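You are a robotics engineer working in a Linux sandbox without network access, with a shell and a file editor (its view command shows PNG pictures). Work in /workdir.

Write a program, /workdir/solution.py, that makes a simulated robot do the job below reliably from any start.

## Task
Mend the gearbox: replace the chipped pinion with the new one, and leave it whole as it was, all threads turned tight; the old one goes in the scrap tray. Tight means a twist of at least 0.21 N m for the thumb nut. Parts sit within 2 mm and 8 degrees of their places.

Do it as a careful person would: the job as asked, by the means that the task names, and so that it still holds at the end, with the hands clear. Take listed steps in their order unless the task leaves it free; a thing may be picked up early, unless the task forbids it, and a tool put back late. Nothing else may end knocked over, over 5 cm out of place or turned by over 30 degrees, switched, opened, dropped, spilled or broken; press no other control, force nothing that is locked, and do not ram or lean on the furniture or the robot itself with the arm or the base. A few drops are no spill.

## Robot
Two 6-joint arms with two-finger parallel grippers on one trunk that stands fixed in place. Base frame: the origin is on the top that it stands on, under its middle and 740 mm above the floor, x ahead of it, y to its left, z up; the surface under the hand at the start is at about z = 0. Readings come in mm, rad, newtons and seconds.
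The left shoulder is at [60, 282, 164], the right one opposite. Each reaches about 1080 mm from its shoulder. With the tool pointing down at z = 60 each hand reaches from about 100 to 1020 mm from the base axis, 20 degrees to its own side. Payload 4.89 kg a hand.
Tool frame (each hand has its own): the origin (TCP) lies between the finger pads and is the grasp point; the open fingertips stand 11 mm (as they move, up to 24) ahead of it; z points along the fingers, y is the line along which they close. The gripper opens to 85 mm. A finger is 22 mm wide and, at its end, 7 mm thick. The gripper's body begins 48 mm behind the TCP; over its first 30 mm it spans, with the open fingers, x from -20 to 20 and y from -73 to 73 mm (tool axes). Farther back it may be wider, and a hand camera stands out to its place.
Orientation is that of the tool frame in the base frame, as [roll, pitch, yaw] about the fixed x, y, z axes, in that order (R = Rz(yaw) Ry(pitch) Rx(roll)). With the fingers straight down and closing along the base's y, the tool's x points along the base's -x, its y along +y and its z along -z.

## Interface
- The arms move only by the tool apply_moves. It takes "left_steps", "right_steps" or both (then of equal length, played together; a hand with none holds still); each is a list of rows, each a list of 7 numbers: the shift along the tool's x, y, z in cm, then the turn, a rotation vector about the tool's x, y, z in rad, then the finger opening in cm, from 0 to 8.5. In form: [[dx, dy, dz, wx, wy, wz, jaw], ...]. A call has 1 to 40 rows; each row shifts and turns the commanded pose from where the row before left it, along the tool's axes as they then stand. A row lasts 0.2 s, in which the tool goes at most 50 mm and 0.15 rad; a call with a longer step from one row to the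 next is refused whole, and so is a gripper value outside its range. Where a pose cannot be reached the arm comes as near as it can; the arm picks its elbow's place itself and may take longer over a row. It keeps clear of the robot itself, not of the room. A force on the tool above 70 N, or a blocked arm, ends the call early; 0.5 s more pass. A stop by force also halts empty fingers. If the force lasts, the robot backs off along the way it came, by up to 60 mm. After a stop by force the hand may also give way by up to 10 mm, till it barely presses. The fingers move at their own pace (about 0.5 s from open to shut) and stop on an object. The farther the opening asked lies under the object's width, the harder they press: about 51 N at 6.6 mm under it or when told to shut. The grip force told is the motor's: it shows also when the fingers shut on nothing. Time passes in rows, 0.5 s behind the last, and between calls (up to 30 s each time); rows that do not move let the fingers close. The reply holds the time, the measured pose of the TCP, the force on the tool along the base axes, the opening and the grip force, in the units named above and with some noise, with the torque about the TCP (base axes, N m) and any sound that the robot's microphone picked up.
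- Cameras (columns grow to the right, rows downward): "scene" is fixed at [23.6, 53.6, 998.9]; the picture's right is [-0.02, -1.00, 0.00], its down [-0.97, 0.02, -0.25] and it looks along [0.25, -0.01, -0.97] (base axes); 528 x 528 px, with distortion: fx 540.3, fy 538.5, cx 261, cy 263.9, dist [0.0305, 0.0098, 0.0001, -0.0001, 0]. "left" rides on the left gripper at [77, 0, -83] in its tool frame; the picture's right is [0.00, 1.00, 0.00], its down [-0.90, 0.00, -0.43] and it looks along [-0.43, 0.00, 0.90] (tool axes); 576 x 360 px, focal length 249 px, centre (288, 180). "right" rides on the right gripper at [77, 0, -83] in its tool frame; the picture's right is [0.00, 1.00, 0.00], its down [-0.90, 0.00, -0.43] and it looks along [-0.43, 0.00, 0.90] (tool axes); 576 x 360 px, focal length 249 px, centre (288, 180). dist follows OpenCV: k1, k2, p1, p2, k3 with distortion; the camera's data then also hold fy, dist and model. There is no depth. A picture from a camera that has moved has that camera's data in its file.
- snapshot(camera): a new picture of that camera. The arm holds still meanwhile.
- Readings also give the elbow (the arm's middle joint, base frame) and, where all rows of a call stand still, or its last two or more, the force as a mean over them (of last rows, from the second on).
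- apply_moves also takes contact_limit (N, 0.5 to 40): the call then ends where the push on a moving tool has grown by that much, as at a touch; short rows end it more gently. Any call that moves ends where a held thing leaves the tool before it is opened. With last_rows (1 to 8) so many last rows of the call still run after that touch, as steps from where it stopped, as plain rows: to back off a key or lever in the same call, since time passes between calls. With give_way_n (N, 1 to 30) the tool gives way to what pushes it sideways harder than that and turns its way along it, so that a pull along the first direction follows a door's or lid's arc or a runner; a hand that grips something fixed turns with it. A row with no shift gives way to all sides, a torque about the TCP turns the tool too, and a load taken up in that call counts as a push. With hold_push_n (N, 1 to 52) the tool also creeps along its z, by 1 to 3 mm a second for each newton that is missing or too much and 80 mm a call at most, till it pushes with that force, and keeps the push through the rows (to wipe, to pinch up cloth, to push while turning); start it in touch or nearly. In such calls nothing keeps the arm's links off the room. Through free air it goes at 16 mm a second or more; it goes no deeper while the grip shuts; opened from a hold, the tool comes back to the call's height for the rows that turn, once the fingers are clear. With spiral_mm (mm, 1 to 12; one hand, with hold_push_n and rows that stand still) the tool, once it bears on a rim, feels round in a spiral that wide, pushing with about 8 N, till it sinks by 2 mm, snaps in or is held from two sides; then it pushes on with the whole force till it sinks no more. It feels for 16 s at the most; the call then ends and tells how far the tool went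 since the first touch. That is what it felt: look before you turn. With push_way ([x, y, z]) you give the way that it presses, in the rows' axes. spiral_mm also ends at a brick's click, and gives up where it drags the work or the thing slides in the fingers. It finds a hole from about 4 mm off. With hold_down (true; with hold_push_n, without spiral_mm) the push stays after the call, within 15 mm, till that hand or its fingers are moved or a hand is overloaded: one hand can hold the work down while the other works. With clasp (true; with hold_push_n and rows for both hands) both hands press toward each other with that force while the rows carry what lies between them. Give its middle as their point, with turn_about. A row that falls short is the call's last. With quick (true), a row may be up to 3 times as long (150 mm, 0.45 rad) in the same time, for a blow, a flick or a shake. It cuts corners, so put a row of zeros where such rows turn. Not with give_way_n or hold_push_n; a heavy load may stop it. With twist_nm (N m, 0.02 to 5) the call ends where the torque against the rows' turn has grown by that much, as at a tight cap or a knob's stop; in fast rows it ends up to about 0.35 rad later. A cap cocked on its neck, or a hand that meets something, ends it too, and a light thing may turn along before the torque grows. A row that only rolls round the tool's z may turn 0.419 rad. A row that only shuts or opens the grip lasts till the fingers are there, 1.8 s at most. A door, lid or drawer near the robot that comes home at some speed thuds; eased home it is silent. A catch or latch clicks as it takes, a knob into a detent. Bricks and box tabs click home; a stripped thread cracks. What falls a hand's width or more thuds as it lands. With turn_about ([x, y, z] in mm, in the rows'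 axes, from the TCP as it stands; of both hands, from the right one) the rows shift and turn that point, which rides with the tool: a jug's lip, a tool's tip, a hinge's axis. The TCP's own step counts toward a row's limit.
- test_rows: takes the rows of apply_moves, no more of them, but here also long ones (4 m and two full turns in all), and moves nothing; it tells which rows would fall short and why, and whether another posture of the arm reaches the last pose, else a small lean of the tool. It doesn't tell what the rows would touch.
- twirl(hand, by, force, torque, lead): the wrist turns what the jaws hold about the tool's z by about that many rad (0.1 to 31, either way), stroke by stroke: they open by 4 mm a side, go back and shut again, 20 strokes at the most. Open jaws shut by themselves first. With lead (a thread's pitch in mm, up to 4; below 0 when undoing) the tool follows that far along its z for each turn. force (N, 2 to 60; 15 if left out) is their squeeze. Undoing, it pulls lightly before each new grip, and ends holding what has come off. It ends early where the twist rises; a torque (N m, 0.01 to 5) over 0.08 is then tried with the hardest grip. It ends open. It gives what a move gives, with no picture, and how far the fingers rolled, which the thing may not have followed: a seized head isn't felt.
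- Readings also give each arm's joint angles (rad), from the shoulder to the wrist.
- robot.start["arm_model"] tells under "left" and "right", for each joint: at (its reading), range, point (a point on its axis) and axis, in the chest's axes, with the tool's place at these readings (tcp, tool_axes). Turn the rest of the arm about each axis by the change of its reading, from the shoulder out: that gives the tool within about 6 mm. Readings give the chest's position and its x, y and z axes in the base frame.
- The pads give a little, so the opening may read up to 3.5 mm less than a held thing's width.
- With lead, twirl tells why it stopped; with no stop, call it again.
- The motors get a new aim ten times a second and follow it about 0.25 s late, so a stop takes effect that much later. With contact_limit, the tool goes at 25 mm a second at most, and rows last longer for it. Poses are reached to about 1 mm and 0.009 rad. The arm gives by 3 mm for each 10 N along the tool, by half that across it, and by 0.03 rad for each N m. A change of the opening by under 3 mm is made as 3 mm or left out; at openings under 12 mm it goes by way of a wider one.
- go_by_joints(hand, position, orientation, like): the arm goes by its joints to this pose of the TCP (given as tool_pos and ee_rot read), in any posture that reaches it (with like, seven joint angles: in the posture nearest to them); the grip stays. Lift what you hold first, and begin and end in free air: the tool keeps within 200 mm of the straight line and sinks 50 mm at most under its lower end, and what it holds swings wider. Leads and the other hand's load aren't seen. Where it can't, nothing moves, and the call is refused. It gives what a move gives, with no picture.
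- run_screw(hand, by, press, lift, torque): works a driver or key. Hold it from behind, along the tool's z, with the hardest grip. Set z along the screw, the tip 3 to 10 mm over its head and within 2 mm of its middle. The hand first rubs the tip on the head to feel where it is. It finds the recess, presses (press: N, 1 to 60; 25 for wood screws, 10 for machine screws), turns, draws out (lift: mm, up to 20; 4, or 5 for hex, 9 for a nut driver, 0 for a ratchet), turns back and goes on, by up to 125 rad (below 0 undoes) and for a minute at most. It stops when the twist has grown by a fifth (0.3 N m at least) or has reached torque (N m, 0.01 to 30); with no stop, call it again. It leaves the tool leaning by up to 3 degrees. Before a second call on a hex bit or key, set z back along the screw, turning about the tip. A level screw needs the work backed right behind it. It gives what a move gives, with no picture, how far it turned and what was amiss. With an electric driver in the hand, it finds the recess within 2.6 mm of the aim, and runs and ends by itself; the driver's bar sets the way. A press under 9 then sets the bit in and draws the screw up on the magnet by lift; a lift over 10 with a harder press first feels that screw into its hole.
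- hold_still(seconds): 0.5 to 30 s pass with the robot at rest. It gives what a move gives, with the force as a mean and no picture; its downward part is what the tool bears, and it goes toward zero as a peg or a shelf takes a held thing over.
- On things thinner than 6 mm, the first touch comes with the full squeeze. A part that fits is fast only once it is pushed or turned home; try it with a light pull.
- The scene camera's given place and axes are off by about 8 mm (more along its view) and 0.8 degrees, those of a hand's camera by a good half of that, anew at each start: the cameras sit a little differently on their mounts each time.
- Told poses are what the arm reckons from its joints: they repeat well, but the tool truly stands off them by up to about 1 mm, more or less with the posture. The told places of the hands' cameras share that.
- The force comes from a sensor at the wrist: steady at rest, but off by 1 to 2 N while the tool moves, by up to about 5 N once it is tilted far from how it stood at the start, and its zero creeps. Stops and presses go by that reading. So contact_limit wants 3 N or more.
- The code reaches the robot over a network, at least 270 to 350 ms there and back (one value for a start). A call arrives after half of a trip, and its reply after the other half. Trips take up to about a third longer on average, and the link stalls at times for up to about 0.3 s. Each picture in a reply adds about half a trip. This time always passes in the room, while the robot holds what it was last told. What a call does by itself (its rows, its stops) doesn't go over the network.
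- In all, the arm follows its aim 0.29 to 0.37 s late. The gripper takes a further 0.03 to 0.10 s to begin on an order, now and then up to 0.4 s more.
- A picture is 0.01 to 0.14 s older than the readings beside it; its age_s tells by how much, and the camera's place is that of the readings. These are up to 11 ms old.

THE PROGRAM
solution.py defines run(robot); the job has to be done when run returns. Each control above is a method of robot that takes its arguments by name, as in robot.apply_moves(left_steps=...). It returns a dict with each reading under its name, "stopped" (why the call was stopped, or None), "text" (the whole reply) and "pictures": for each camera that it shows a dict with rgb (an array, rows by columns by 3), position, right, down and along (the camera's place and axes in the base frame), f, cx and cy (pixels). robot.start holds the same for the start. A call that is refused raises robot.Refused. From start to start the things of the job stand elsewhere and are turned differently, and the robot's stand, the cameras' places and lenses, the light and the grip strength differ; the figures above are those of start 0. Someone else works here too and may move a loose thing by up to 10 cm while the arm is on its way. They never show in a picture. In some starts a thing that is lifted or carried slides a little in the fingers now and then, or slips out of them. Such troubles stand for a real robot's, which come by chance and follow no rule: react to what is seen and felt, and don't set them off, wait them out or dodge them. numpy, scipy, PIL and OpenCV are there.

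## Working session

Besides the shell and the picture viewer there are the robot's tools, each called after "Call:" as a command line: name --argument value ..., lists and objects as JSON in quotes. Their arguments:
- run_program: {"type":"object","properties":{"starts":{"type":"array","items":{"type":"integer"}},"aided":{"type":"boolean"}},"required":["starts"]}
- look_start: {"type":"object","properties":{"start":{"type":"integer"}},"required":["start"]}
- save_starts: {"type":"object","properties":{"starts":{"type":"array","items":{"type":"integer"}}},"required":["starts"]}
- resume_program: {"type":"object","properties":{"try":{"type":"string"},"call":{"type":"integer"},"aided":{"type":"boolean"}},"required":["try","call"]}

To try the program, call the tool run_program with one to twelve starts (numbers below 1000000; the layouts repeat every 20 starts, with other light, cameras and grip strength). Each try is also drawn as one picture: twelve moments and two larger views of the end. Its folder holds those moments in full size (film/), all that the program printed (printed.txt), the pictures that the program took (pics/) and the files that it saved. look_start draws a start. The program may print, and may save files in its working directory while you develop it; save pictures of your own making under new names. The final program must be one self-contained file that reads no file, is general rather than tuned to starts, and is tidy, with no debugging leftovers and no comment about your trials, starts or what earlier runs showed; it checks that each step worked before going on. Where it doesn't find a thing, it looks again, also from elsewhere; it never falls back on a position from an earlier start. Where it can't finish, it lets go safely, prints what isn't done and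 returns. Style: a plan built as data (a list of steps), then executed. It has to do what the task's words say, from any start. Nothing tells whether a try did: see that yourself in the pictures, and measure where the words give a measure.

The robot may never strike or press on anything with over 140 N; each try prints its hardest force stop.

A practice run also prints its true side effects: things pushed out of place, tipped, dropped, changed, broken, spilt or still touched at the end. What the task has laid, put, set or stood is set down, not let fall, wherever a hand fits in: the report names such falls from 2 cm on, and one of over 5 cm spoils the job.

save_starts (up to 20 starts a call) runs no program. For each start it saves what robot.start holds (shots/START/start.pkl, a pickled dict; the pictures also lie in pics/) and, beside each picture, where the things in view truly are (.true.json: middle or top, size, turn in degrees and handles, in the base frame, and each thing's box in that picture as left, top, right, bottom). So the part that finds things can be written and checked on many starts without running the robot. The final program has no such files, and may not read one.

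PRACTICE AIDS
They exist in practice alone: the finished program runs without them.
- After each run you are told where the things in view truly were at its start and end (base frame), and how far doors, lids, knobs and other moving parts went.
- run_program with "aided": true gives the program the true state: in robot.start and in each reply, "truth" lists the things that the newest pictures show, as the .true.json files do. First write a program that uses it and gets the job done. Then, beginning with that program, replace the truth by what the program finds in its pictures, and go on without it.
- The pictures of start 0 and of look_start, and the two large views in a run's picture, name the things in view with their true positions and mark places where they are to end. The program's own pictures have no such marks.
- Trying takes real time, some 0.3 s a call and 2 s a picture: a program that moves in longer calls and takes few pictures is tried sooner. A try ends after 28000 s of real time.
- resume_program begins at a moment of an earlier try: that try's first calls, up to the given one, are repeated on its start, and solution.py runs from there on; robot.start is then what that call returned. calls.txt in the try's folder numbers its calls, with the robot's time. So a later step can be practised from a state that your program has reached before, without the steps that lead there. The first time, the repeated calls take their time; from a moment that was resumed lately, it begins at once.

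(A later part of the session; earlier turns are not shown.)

Call:
run_program --starts '[210,211,212,213,214,215,216,217,218,219]'

```text
start 210: the program ran to its end; ended at 602 s after 221 calls; force stops 0; side effects: none; picture: runs/044_start210/film.png
truly, at the start (base frame, mm): ring gear middle [300.0, 120.0, 25.0], turned -90.0 degrees; sun gear middle [300.0, 120.0, 49.0], turned -90.0 degrees; pinion middle [224.0, -102.0, 14.0], turned 95.0 degrees; pinion middle [338.0, 120.0, 30.0], turned 10.0 degrees; pinion middle [281.0, 152.0, 30.0], turned 130.0 degrees; pin spider middle [309.0, 120.0, 54.0], turned -90.0 degrees; bearing bridge middle [300.0, 120.0, 71.0], turned -90.0 degrees; thumb nut middle [300.0, 215.0, 87.0], turned -90.0 degrees; thumb nut middle [300.0, 25.0, 87.0], turned -90.0 degrees; drive knob middle [300.0, 120.0, 94.0], turned -90.0 degrees; chipped pinion middle [281.0, 87.0, 30.0], turned -110.0 degrees; scrap tray top [350.0, -189.0, 4.0], turned -60.0 degrees; gearbox leaflet middle [586.0, 129.0, 133.0], turned -79.0 degrees; circlip carton middle [710.0, -210.0, 30.0], turned -86.0 degrees; shim carton middle [710.0, 450.0, 22.0], turned -96.0 degrees; grease carton middle [710.0, -325.0, 26.0], turned -91.0 degrees
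truly, at the end (base frame, mm): ring gear middle [300.0, 120.0, 25.0], turned -90.0 degrees; sun gear middle [300.0, 120.0, 49.0], turned -89.0 degrees; pinion middle [281.0, 87.0, 30.0], turned 171.0 degrees; pinion middle [338.0, 120.0, 30.0], turned 10.0 degrees; pinion middle [281.0, 152.0, 30.0], turned 130.0 degrees; pin spider middle [310.0, 120.0, 54.0], turned -90.0 degrees; bearing bridge middle [300.0, 119.0, 71.0], turned -90.0 degrees; thumb nut middle [300.0, 215.0, 87.0], turned 121.0 degrees; thumb nut middle [300.0, 25.0, 87.0], turned 124.0 degrees; drive knob middle [300.0, 120.0, 94.0], turned -91.0 degrees; chipped pinion middle [350.0, -190.0, 18.0], turned 140.0 degrees; scrap tray top [350.0, -189.0, 4.0], turned -60.0 degrees; gearbox leaflet middle [586.0, 129.0, 133.0], turned -79.0 degrees; scrap tray middle [350.0, -189.0, 15.0], turned -60.0 degrees
The gearbox is mended.

start 211: the program ran to its end; ended at 607 s after 221 calls; force stops 0; side effects: none; picture: runs/044_start211/film.png
truly, at the start (base frame, mm): ring gear middle [250.0, 70.0, 25.0], turned -90.0 degrees; sun gear middle [250.0, 70.0, 49.0], turned -90.0 degrees; pinion middle [184.0, -138.0, 14.0], turned 93.0 degrees; pinion middle [288.0, 70.0, 30.0], turned 10.0 degrees; pinion middle [231.0, 102.0, 30.0], turned 130.0 degrees; pin spider middle [259.0, 70.0, 54.0], turned -90.0 degrees; bearing bridge middle [250.0, 70.0, 71.0], turned -90.0 degrees; thumb nut middle [250.0, 165.0, 87.0], turned -90.0 degrees; thumb nut middle [250.0, -25.0, 87.0], turned -90.0 degrees; drive knob middle [250.0, 70.0, 94.0], turned -90.0 degrees; chipped pinion middle [231.0, 38.0, 30.0], turned -110.0 degrees; scrap tray top [348.0, -213.0, 4.0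], turned -62.0 degrees; gearbox leaflet middle [586.0, 56.0, 133.0], turned -99.0 degrees; circlip carton middle [660.0, -260.0, 30.0], turned -86.0 degrees; shim carton middle [660.0, 400.0, 22.0], turned -96.0 degrees; scrap tray middle [348.0, -213.0, 15.0], turned -62.0 degrees
truly, at the end (base frame, mm): ring gear middle [250.0, 70.0, 25.0], turned -90.0 degrees; sun gear middle [250.0, 70.0, 49.0], turned -91.0 degrees; pinion middle [231.0, 37.0, 30.0], turned 171.0 degrees; pinion middle [288.0, 70.0, 30.0], turned 10.0 degrees; pinion middle [231.0, 102.0, 30.0], turned 130.0 degrees; pin spider middle [259.0, 70.0, 54.0], turned -90.0 degrees; bearing bridge middle [250.0, 69.0, 71.0], turned -90.0 degrees; thumb nut middle [250.0, 165.0, 87.0], turned 129.0 degrees; thumb nut middle [250.0, -25.0, 87.0], turned 117.0 degrees; drive knob middle [250.0, 70.0, 94.0], turned -90.0 degrees; chipped pinion middle [348.0, -213.0, 18.0], turned 140.0 degrees; scrap tray top [348.0, -213.0, 4.0], turned -62.0 degrees; gearbox leaflet middle [586.0, 56.0, 133.0], turned -99.0 degrees; scrap tray middle [348.0, -213.0, 15.0], turned -62.0 degrees
The gearbox is mended.

start 212: the program ran to its end; ended at 617 s after 224 calls; force stops 0; side effects: none; picture: runs/044_start212/film.png
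truly, at the start (base frame, mm): ring gear middle [250.0, 120.0, 25.0], turned -90.0 degrees; sun gear middle [250.0, 120.0, 49.0], turned -90.0 degrees; pinion middle [222.0, -65.0, 14.0], turned -67.0 degrees; pinion middle [288.0, 120.0, 30.0], turned 10.0 degrees; pinion middle [231.0, 152.0, 30.0], turned 130.0 degrees; pin spider middle [259.0, 120.0, 54.0], turned -90.0 degrees; bearing bridge middle [250.0, 120.0, 71.0], turned -90.0 degrees; thumb nut middle [250.0, 215.0, 87.0], turned -90.0 degrees; thumb nut middle [250.0, 25.0, 87.0], turned -90.0 degrees; drive knob middle [250.0, 120.0, 94.0], turned -90.0 degrees; chipped pinion middle [231.0, 88.0, 30.0], turned -110.0 degrees; circlip carton middle [660.0, -210.0, 30.0], turned -86.0 degrees; shim carton middle [660.0, 450.0, 22.0], turned -96.0 degrees; gearbox leaflet middle [522.0, 104.0, 133.0], turned -104.0 degrees; grease carton middle [660.0, -325.0, 26.0], turned -91.0 degrees; seal carton middle [660.0, 565.0, 26.0], turned -91.0 degrees
truly, at the end (base frame, mm): ring gear middle [250.0, 120.0, 25.0], turned -90.0 degrees; sun gear middle [250.0, 120.0, 49.0], turned -90.0 degrees; pinion middle [231.0, 87.0, 30.0], turned -10.0 degrees; pinion middle [287.0, 120.0, 30.0], turned 10.0 degrees; pinion middle [231.0, 152.0, 30.0], turned 130.0 degrees; pin spider middle [260.0, 120.0, 54.0], turned -90.0 degrees; bearing bridge middle [250.0, 119.0, 71.0], turned -90.0 degrees; thumb nut middle [250.0, 215.0, 87.0], turned 119.0 degrees; thumb nut middle [250.0, 25.0, 87.0], turned 118.0 degrees; drive knob middle [250.0, 120.0, 94.0], turned -90.0 degrees; chipped pinion middle [296.0, -229.0, 18.0], turned 136.0 degrees; scrap tray top [297.0, -228.0, 4.0], turned -104.0 degrees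; gearbox leaflet middle [522.0, 104.0, 133.0], turned -104.0 degrees; scrap tray middle [297.0, -228.0, 15.0], turned -104.0 degrees
The gearbox is mended.

start 213: the program ran to its end; ended at 616 s after 224 calls; force stops 0; side effects: none; picture: runs/044_start213/film.png
truly, at the start (base frame, mm): ring gear middle [300.0, 120.0, 25.0], turned -90.0 degrees; pinion middle [300.0, -70.0, 14.0], turned 13.0 degrees; pinion middle [338.0, 120.0, 30.0], turned 10.0 degrees; pinion middle [281.0, 152.0, 30.0], turned 130.0 degrees; pin spider middle [309.0, 120.0, 54.0], turned -90.0 degrees; bearing bridge middle [300.0, 120.0, 71.0], turned -90.0 degrees; thumb nut middle [300.0, 215.0, 87.0], turned -90.0 degrees; thumb nut middle [300.0, 25.0, 87.0], turned -90.0 degrees; drive knob middle [300.0, 120.0, 94.0], turned -90.0 degrees; chipped pinion middle [281.0, 87.0, 30.0], turned -110.0 degrees; circlip carton middle [710.0, -210.0, 30.0], turned -86.0 degrees; gearbox leaflet middle [619.0, 144.0, 133.0], turned -105.0 degrees; grease carton middle [710.0, -325.0, 26.0], turned -91.0 degrees; shim carton middle [710.0, 450.0, 22.0], turned -96.0 degrees; seal carton middle [710.0, 565.0, 26.0], turned -91.0 degrees
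truly, at the end (base frame, mm): ring gear middle [300.0, 120.0, 25.0], turned -90.0 degrees; sun gear middle [300.0, 120.0, 49.0], turned -91.0 degrees; pinion middle [281.0, 88.0, 30.0], turned 70.0 degrees; pinion middle [338.0, 120.0, 30.0], turned 10.0 degrees; pinion middle [281.0, 152.0, 30.0], turned 130.0 degrees; pin spider middle [310.0, 120.0, 54.0], turned -90.0 degrees; bearing bridge middle [300.0, 120.0, 71.0], turned -90.0 degrees; thumb nut middle [300.0, 215.0, 87.0], turned 120.0 degrees; thumb nut middle [300.0, 25.0, 87.0], turned 122.0 degrees; drive knob middle [300.0, 120.0, 94.0], turned -89.0 degrees; chipped pinion middle [159.0, -166.0, 18.0], turned 121.0 degrees; scrap tray top [159.0, -167.0, 4.0], turned -94.0 degrees; gearbox leaflet middle [619.0, 144.0, 133.0], turned -105.0 degrees; scrap tray middle [159.0, -167.0, 15.0], turned -94.0 degrees
The gearbox is mended.

start 214: the program ran to its end; ended at 755 s after 289 calls; force stops 0; side effects: none; picture: runs/044_start214/film.png
truly, at the start (base frame, mm): ring gear middle [300.0, 70.0, 25.0], turned -90.0 degrees; sun gear middle [300.0, 70.0, 49.0], turned -90.0 degrees; pinion middle [338.0, 70.0, 30.0], turned 10.0 degrees; pinion middle [281.0, 102.0, 30.0], turned 130.0 degrees; pin spider middle [309.0, 70.0, 54.0], turned -90.0 degrees; bearing bridge middle [300.0, 70.0, 71.0], turned -90.0 degrees; thumb nut middle [300.0, 165.0, 87.0], turned -90.0 degrees; drive knob middle [300.0, 70.0, 94.0], turned -90.0 degrees; chipped pinion middle [281.0, 37.0, 30.0], turned -110.0 degrees; scrap tray top [173.0, -179.0, 4.0], turned -45.0 degrees; gearbox leaflet middle [542.0, 86.0, 133.0], turned -75.0 degrees; circlip carton middle [710.0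, -260.0, 30.0], turned -86.0 degrees; grease carton middle [710.0, -375.0, 26.0], turned -91.0 degrees; shim carton middle [710.0, 400.0, 22.0], turned -96.0 degrees
truly, at the end (base frame, mm): ring gear middle [300.0, 70.0, 25.0], turned -90.0 degrees; sun gear middle [300.0, 70.0, 49.0], turned -89.0 degrees; pinion middle [282.0, 38.0, 30.0], turned 29.0 degrees; pinion middle [338.0, 70.0, 30.0], turned 10.0 degrees; pinion middle [281.0, 102.0, 30.0], turned 130.0 degrees; pin spider middle [309.0, 70.0, 54.0], turned -90.0 degrees; bearing bridge middle [300.0, 70.0, 71.0], turned -90.0 degrees; thumb nut middle [300.0, 165.0, 87.0], turned -22.0 degrees; thumb nut middle [300.0, -25.0, 87.0], turned 120.0 degrees; drive knob middle [300.0, 70.0, 94.0], turned -90.0 degrees; chipped pinion middle [172.0, -179.0, 18.0], turned 124.0 degrees; scrap tray top [173.0, -180.0, 4.0], turned -45.0 degrees; gearbox leaflet middle [542.0, 86.0, 133.0], turned -75.0 degrees; scrap tray middle [173.0, -180.0, 15.0], turned -45.0 degrees
Could not undo the left nut: the left nut has slipped out of the fingers.
The gearbox is mended.

start 215: the program ran to its end; ended at 681 s after 239 calls; force stops 0; side effects: none; picture: runs/044_start215/film.png
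truly, at the start (base frame, mm): ring gear middle [300.0, 120.0, 25.0], turned -90.0 degrees; sun gear middle [300.0, 120.0, 49.0], turned -90.0 degrees; pinion middle [249.0, -33.0, 14.0], turned -18.0 degrees; pinion middle [338.0, 120.0, 30.0], turned 10.0 degrees; pinion middle [281.0, 152.0, 30.0], turned 130.0 degrees; pin spider middle [309.0, 120.0, 54.0], turned -90.0 degrees; bearing bridge middle [300.0, 120.0, 71.0], turned -90.0 degrees; thumb nut middle [300.0, 215.0, 87.0], turned -90.0 degrees; thumb nut middle [300.0, 25.0, 87.0], turned -90.0 degrees; drive knob middle [300.0, 120.0, 94.0], turned -90.0 degrees; chipped pinion middle [281.0, 88.0, 30.0], turned -110.0 degrees; scrap tray top [233.0, -180.0, 4.0], turned 163.0 degrees; gearbox leaflet middle [546.0, 158.0, 133.0], turned -73.0 degrees; circlip carton middle [710.0, -210.0, 30.0], turned -86.0 degrees; scrap tray middle [233.0, -180.0, 15.0], turned 163.0 degrees
truly, at the end (base frame, mm): ring gear middle [300.0, 120.0, 25.0], turned -90.0 degrees; sun gear middle [300.0, 120.0, 49.0], turned -90.0 degrees; pinion middle [281.0, 87.0, 30.0], turned 30.0 degrees; pinion middle [337.0, 120.0, 30.0], turned 10.0 degrees; pinion middle [281.0, 153.0, 30.0], turned 130.0 degrees; pin spider middle [309.0, 120.0, 54.0], turned -90.0 degrees; bearing bridge middle [301.0, 120.0, 71.0], turned -90.0 degrees; thumb nut middle [300.0, 215.0, 87.0], turned 117.0 degrees; thumb nut middle [300.0, 25.0, 87.0], turned 141.0 degrees; drive knob middle [300.0, 120.0, 94.0], turned -91.0 degrees; chipped pinion middle [233.0, -181.0, 18.0], turned 133.0 degrees; scrap tray top [233.0, -180.0, 4.0], turned 163.0 degrees; gearbox leaflet middle [546.0, 158.0, 133.0], turned -73.0 degrees; scrap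 tray middle [233.0, -180.0, 15.0], turned 163.0 degrees
Could not lift the spider off: the spider has slipped out of the fingers.
The gearbox is mended.

start 216: the program ran to its end; ended at 645 s after 229 calls; force stops 0; side effects: none; picture: runs/044_start216/film.png
truly, at the start (base frame, mm): ring gear middle [300.0, 120.0, 25.0], turned -90.0 degrees; sun gear middle [300.0, 120.0, 49.0], turned -90.0 degrees; pinion middle [307.0, -75.0, 14.0], turned -57.0 degrees; pinion middle [338.0, 120.0, 30.0], turned 10.0 degrees; pinion middle [281.0, 152.0, 30.0], turned 130.0 degrees; pin spider middle [309.0, 120.0, 54.0], turned -90.0 degrees; bearing bridge middle [300.0, 120.0, 71.0], turned -90.0 degrees; thumb nut middle [300.0, 215.0, 87.0], turned -90.0 degrees; thumb nut middle [300.0, 25.0, 87.0], turned -90.0 degrees; drive knob middle [300.0, 120.0, 94.0], turned -90.0 degrees; chipped pinion middle [281.0, 88.0, 30.0], turned -110.0 degrees; scrap tray top [384.0, -211.0, 4.0], turned -56.0 degrees; gearbox leaflet middle [578.0, 103.0, 133.0], turned -82.0 degrees; circlip carton middle [710.0, -210.0, 30.0], turned -86.0 degrees; scrap tray middle [384.0, -211.0, 15.0], turned -56.0 degrees; shim carton middle [710.0, 450.0, 22.0], turned -96.0 degrees
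truly, at the end (base frame, mm): ring gear middle [300.0, 119.0, 25.0], turned -90.0 degrees; sun gear middle [300.0, 120.0, 49.0], turned -89.0 degrees; pinion middle [281.0, 88.0, 30.0], turned -11.0 degrees; pinion middle [337.0, 120.0, 30.0], turned 8.0 degrees; pinion middle [281.0, 152.0, 30.0], turned 129.0 degrees; pin spider middle [310.0, 120.0, 54.0], turned -90.0 degrees; bearing bridge middle [301.0, 120.0, 71.0], turned -90.0 degrees; thumb nut middle [300.0, 215.0, 87.0], turned 128.0 degrees; thumb nut middle [300.0, 25.0, 87.0], turned 125.0 degrees; drive knob middle [300.0, 120.0, 94.0], turned -90.0 degrees; chipped pinion middle [384.0, -210.0, 18.0], turned 139.0 degrees; scrap tray top [384.0, -211.0, 4.0], turned -56.0 degrees; gearbox leaflet middle [578.0, 103.0, 133.0], turned -82.0 degrees; scrap tray middle [384.0, -211.0, 15.0], turned -56.0 degrees
The gearbox is mended.

start 217: the program ran to its end; ended at 617 s after 221 calls; force stops 0; side effects: none; picture: runs/044_start217/film.png
truly, at the start (base frame, mm): ring gear middle [250.0, 70.0, 25.0], turned -90.0 degrees; pinion middle [297.0, -146.0, 14.0], turned 4.0 degrees; pinion middle [231.0, 102.0, 30.0], turned 130.0 degrees; pin spider middle [259.0, 70.0, 54.0], turned -90.0 degrees; bearing bridge middle [250.0, 70.0, 71.0], turned -90.0 degrees; thumb nut middle [250.0, 165.0, 87.0], turned -90.0 degrees; thumb nut middle [250.0, -25.0, 87.0], turned -90.0 degrees; drive knob middle [250.0, 70.0, 94.0], turned -90.0 degrees; chipped pinion middle [231.0, 37.0, 30.0], turned -110.0 degrees; scrap tray top [163.0, -183.0, 4.0], turned -22.0 degrees; gearbox leaflet middle [584.0, 26.0, 133.0], turned -78.0 degrees; circlip carton middle [660.0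, -260.0, 30.0], turned -86.0 degrees; grease carton middle [660.0, -375.0, 26.0], turned -91.0 degrees; shim carton middle [660.0, 400.0, 22.0], turned -96.0 degrees; seal carton middle [660.0, 515.0, 26.0], turned -91.0 degrees
truly, at the end (base frame, mm): ring gear middle [250.0, 70.0, 25.0], turned -90.0 degrees; sun gear middle [250.0, 70.0, 49.0], turned -91.0 degrees; pinion middle [232.0, 37.0, 30.0], turned 51.0 degrees; pinion middle [288.0, 70.0, 30.0], turned 10.0 degrees; pinion middle [231.0, 103.0, 30.0], turned 130.0 degrees; pin spider middle [259.0, 70.0, 54.0], turned -90.0 degrees; bearing bridge middle [250.0, 70.0, 71.0], turned -90.0 degrees; thumb nut middle [250.0, 165.0, 87.0], turned 66.0 degrees; thumb nut middle [250.0, -25.0, 87.0], turned 109.0 degrees; drive knob middle [250.0, 70.0, 94.0], turned -90.0 degrees; chipped pinion middle [161.0, -183.0, 18.0], turned 130.0 degrees; scrap tray top [163.0, -184.0, 4.0], turned -22.0 degrees; scrap tray middle [163.0, -184.0, 15.0], turned -22.0 degrees; gearbox leaflet middle [584.0, 26.0, 133.0], turned -78.0 degrees
The gearbox is mended.

start 218: the program ran to its end; ended at 632 s after 224 calls; force stops 0; side effects: none; picture: runs/044_start218/film.png
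truly, at the start (base frame, mm): ring gear middle [300.0, 120.0, 25.0], turned -90.0 degrees; sun gear middle [300.0, 120.0, 49.0], turned -90.0 degrees; pinion middle [344.0, -42.0, 14.0], turned 134.0 degrees; pinion middle [338.0, 120.0, 30.0], turned 10.0 degrees; pinion middle [281.0, 152.0, 30.0], turned 130.0 degrees; pin spider middle [309.0, 120.0, 54.0], turned -90.0 degrees; bearing bridge middle [300.0, 120.0, 71.0], turned -90.0 degrees; thumb nut middle [300.0, 215.0, 87.0], turned -90.0 degrees; thumb nut middle [300.0, 25.0, 87.0], turned -90.0 degrees; drive knob middle [300.0, 120.0, 94.0], turned -90.0 degrees; chipped pinion middle [281.0, 87.0, 30.0], turned -110.0 degrees; scrap tray top [312.0, -224.0, 4.0], turned -114.0 degrees; gearbox leaflet middle [602.0, 104.0, 133.0], turned -77.0 degrees; shim carton middle [710.0, 450.0, 22.0], turned -96.0 degrees; circlip carton middle [710.0, -210.0, 30.0], turned -86.0 degrees; seal carton middle [710.0, 565.0, 26.0], turned -91.0 degrees
truly, at the end (base frame, mm): ring gear middle [300.0, 120.0, 25.0], turned -90.0 degrees; sun gear middle [300.0, 120.0, 49.0], turned -90.0 degrees; pinion middle [281.0, 88.0, 30.0], turned -150.0 degrees; pinion middle [338.0, 120.0, 30.0], turned 10.0 degrees; pinion middle [281.0, 152.0, 30.0], turned 130.0 degrees; pin spider middle [310.0, 120.0, 54.0], turned -90.0 degrees; bearing bridge middle [299.0, 120.0, 71.0], turned -90.0 degrees; thumb nut middle [300.0, 215.0, 87.0], turned 124.0 degrees; thumb nut middle [300.0, 25.0, 87.0], turned 124.0 degrees; drive knob middle [300.0, 120.0, 94.0], turned -90.0 degrees; chipped pinion middle [312.0, -223.0, 18.0], turned 132.0 degrees; scrap tray top [312.0, -224.0, 4.0], turned -114.0 degrees; gearbox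 leaflet middle [602.0, 104.0, 133.0], turned -77.0 degrees; scrap tray middle [312.0, -224.0, 15.0], turned -114.0 degrees
The gearbox is mended.

start 219: the program ran to its end; ended at 606 s after 221 calls; force stops 0; side effects: none; picture: runs/044_start219/film.png
truly, at the start (base frame, mm): ring gear middle [300.0, 120.0, 25.0], turned -90.0 degrees; sun gear middle [300.0, 120.0, 49.0], turned -90.0 degrees; pinion middle [338.0, 120.0, 30.0], turned 10.0 degrees; pinion middle [281.0, 152.0, 30.0], turned 130.0 degrees; pin spider middle [309.0, 120.0, 54.0], turned -90.0 degrees; bearing bridge middle [300.0, 120.0, 71.0], turned -90.0 degrees; thumb nut middle [300.0, 215.0, 87.0], turned -90.0 degrees; thumb nut middle [300.0, 25.0, 87.0], turned -90.0 degrees; drive knob middle [300.0, 120.0, 94.0], turned -90.0 degrees; chipped pinion middle [281.0, 88.0, 30.0], turned -110.0 degrees; gearbox leaflet middle [615.0, 77.0, 133.0], turned -81.0 degrees; circlip carton middle [710.0, -210.0, 30.0], turned -86.0 degrees; scrap tray middle [353.0, -186.0, 15.0], turned -103.0 degrees; grease carton middle [710.0, -325.0, 26.0], turned -91.0 degrees; shim carton middle [710.0, 450.0, 22.0], turned -96.0 degrees
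truly, at the end (base frame, mm): ring gear middle [300.0, 120.0, 25.0], turned -90.0 degrees; sun gear middle [300.0, 120.0, 49.0], turned -89.0 degrees; pinion middle [281.0, 88.0, 30.0], turned -11.0 degrees; pinion middle [338.0, 120.0, 30.0], turned 10.0 degrees; pinion middle [281.0, 152.0, 30.0], turned 130.0 degrees; pin spider middle [310.0, 120.0, 54.0], turned -90.0 degrees; bearing bridge middle [300.0, 119.0, 71.0], turned -90.0 degrees; thumb nut middle [300.0, 215.0, 87.0], turned 122.0 degrees; thumb nut middle [300.0, 25.0, 87.0], turned 119.0 degrees; drive knob middle [300.0, 120.0, 94.0], turned -90.0 degrees; chipped pinion middle [353.0, -186.0, 18.0], turned 142.0 degrees; scrap tray top [353.0, -186.0, 4.0], turned -103.0 degrees; gearbox leaflet middle [615.0, 77.0, 133.0], turned -81.0 degrees; scrap tray middle [353.0, -186.0, 15.0], turned -103.0 degrees
The gearbox is mended.
```

View /workdir/runs/044_start214/film.png

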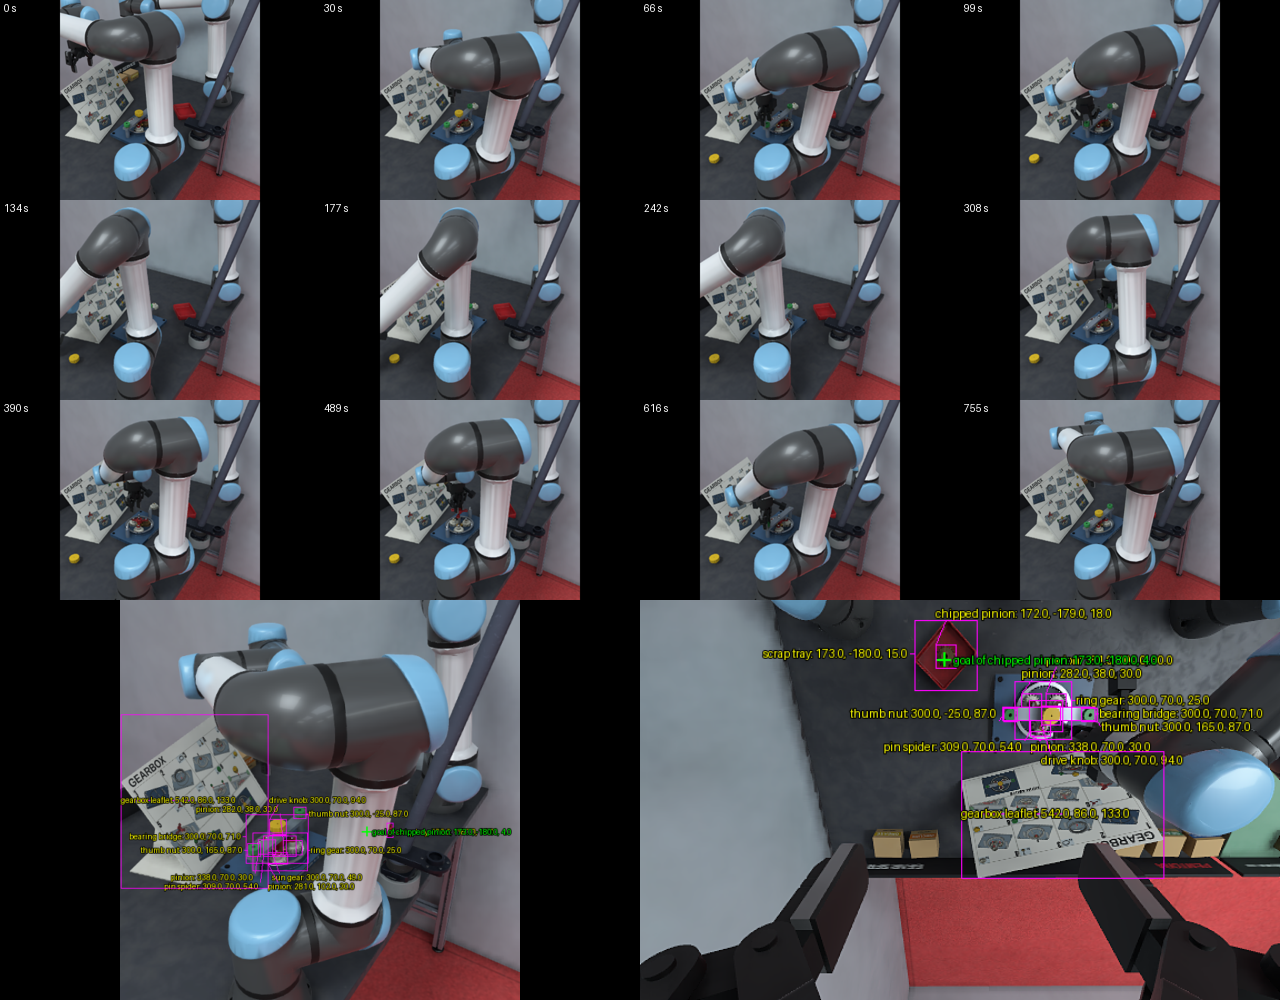

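View /workdir/runs/044_start215/film.png

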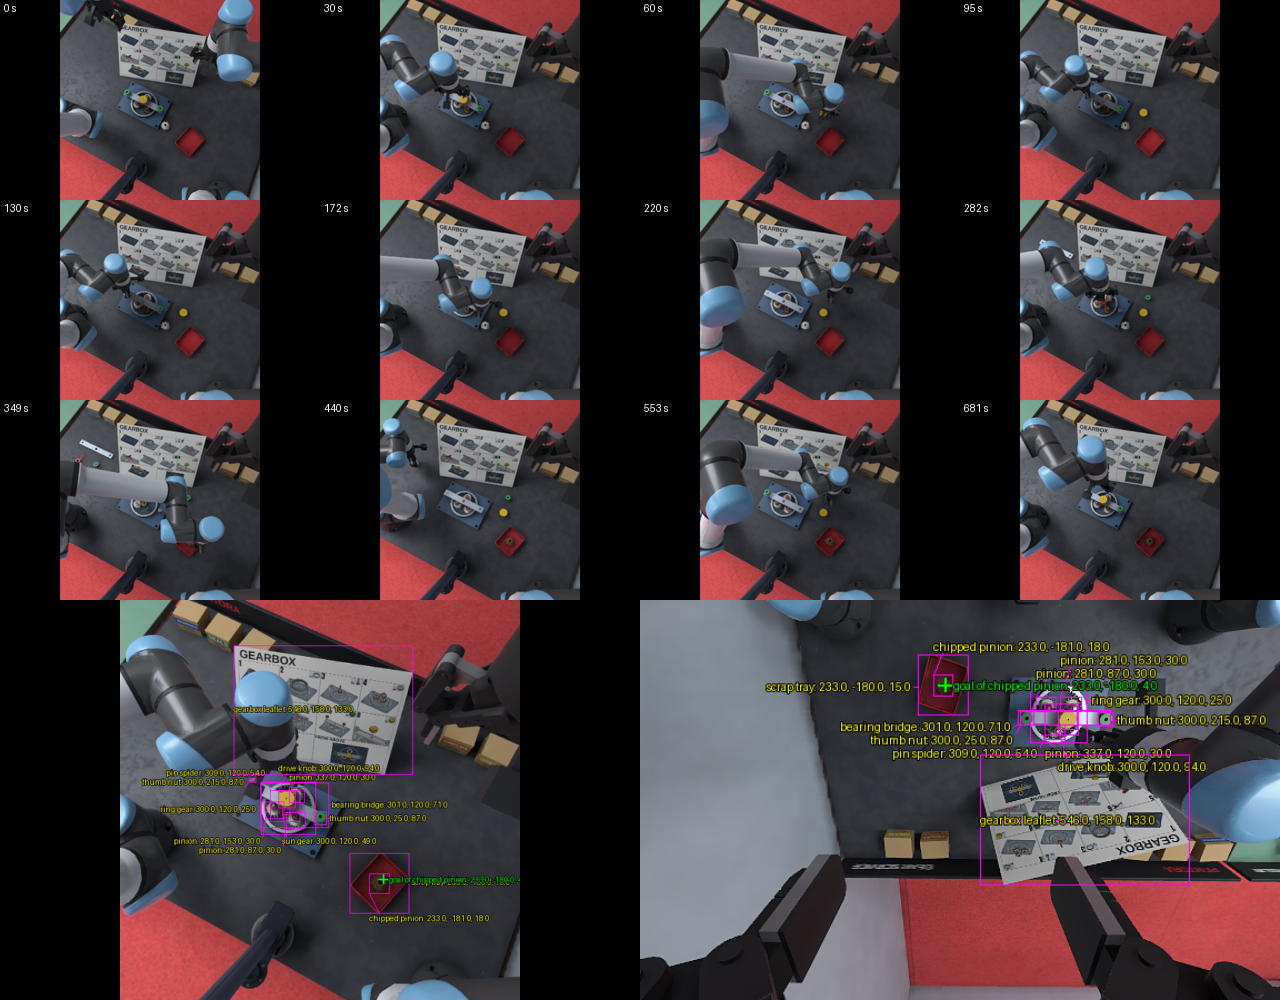

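```bash
cd /workdir; cmp solution.py runs/044_start219/solution.py && cmp solution.py runs/042_start200/solution.py && echo "delivered file = tested file"; cat runs/04[24]_start2*/printed.txt | sort | uniq -c; wc -l solution.py
```

```text
delivered file = tested file
      1 Could not lift the spider off: the spider has slipped out of the fingers.
      1 Could not undo the left nut: the left nut has slipped out of the fingers.
     20 The gearbox is mended.
1548 solution.py
```

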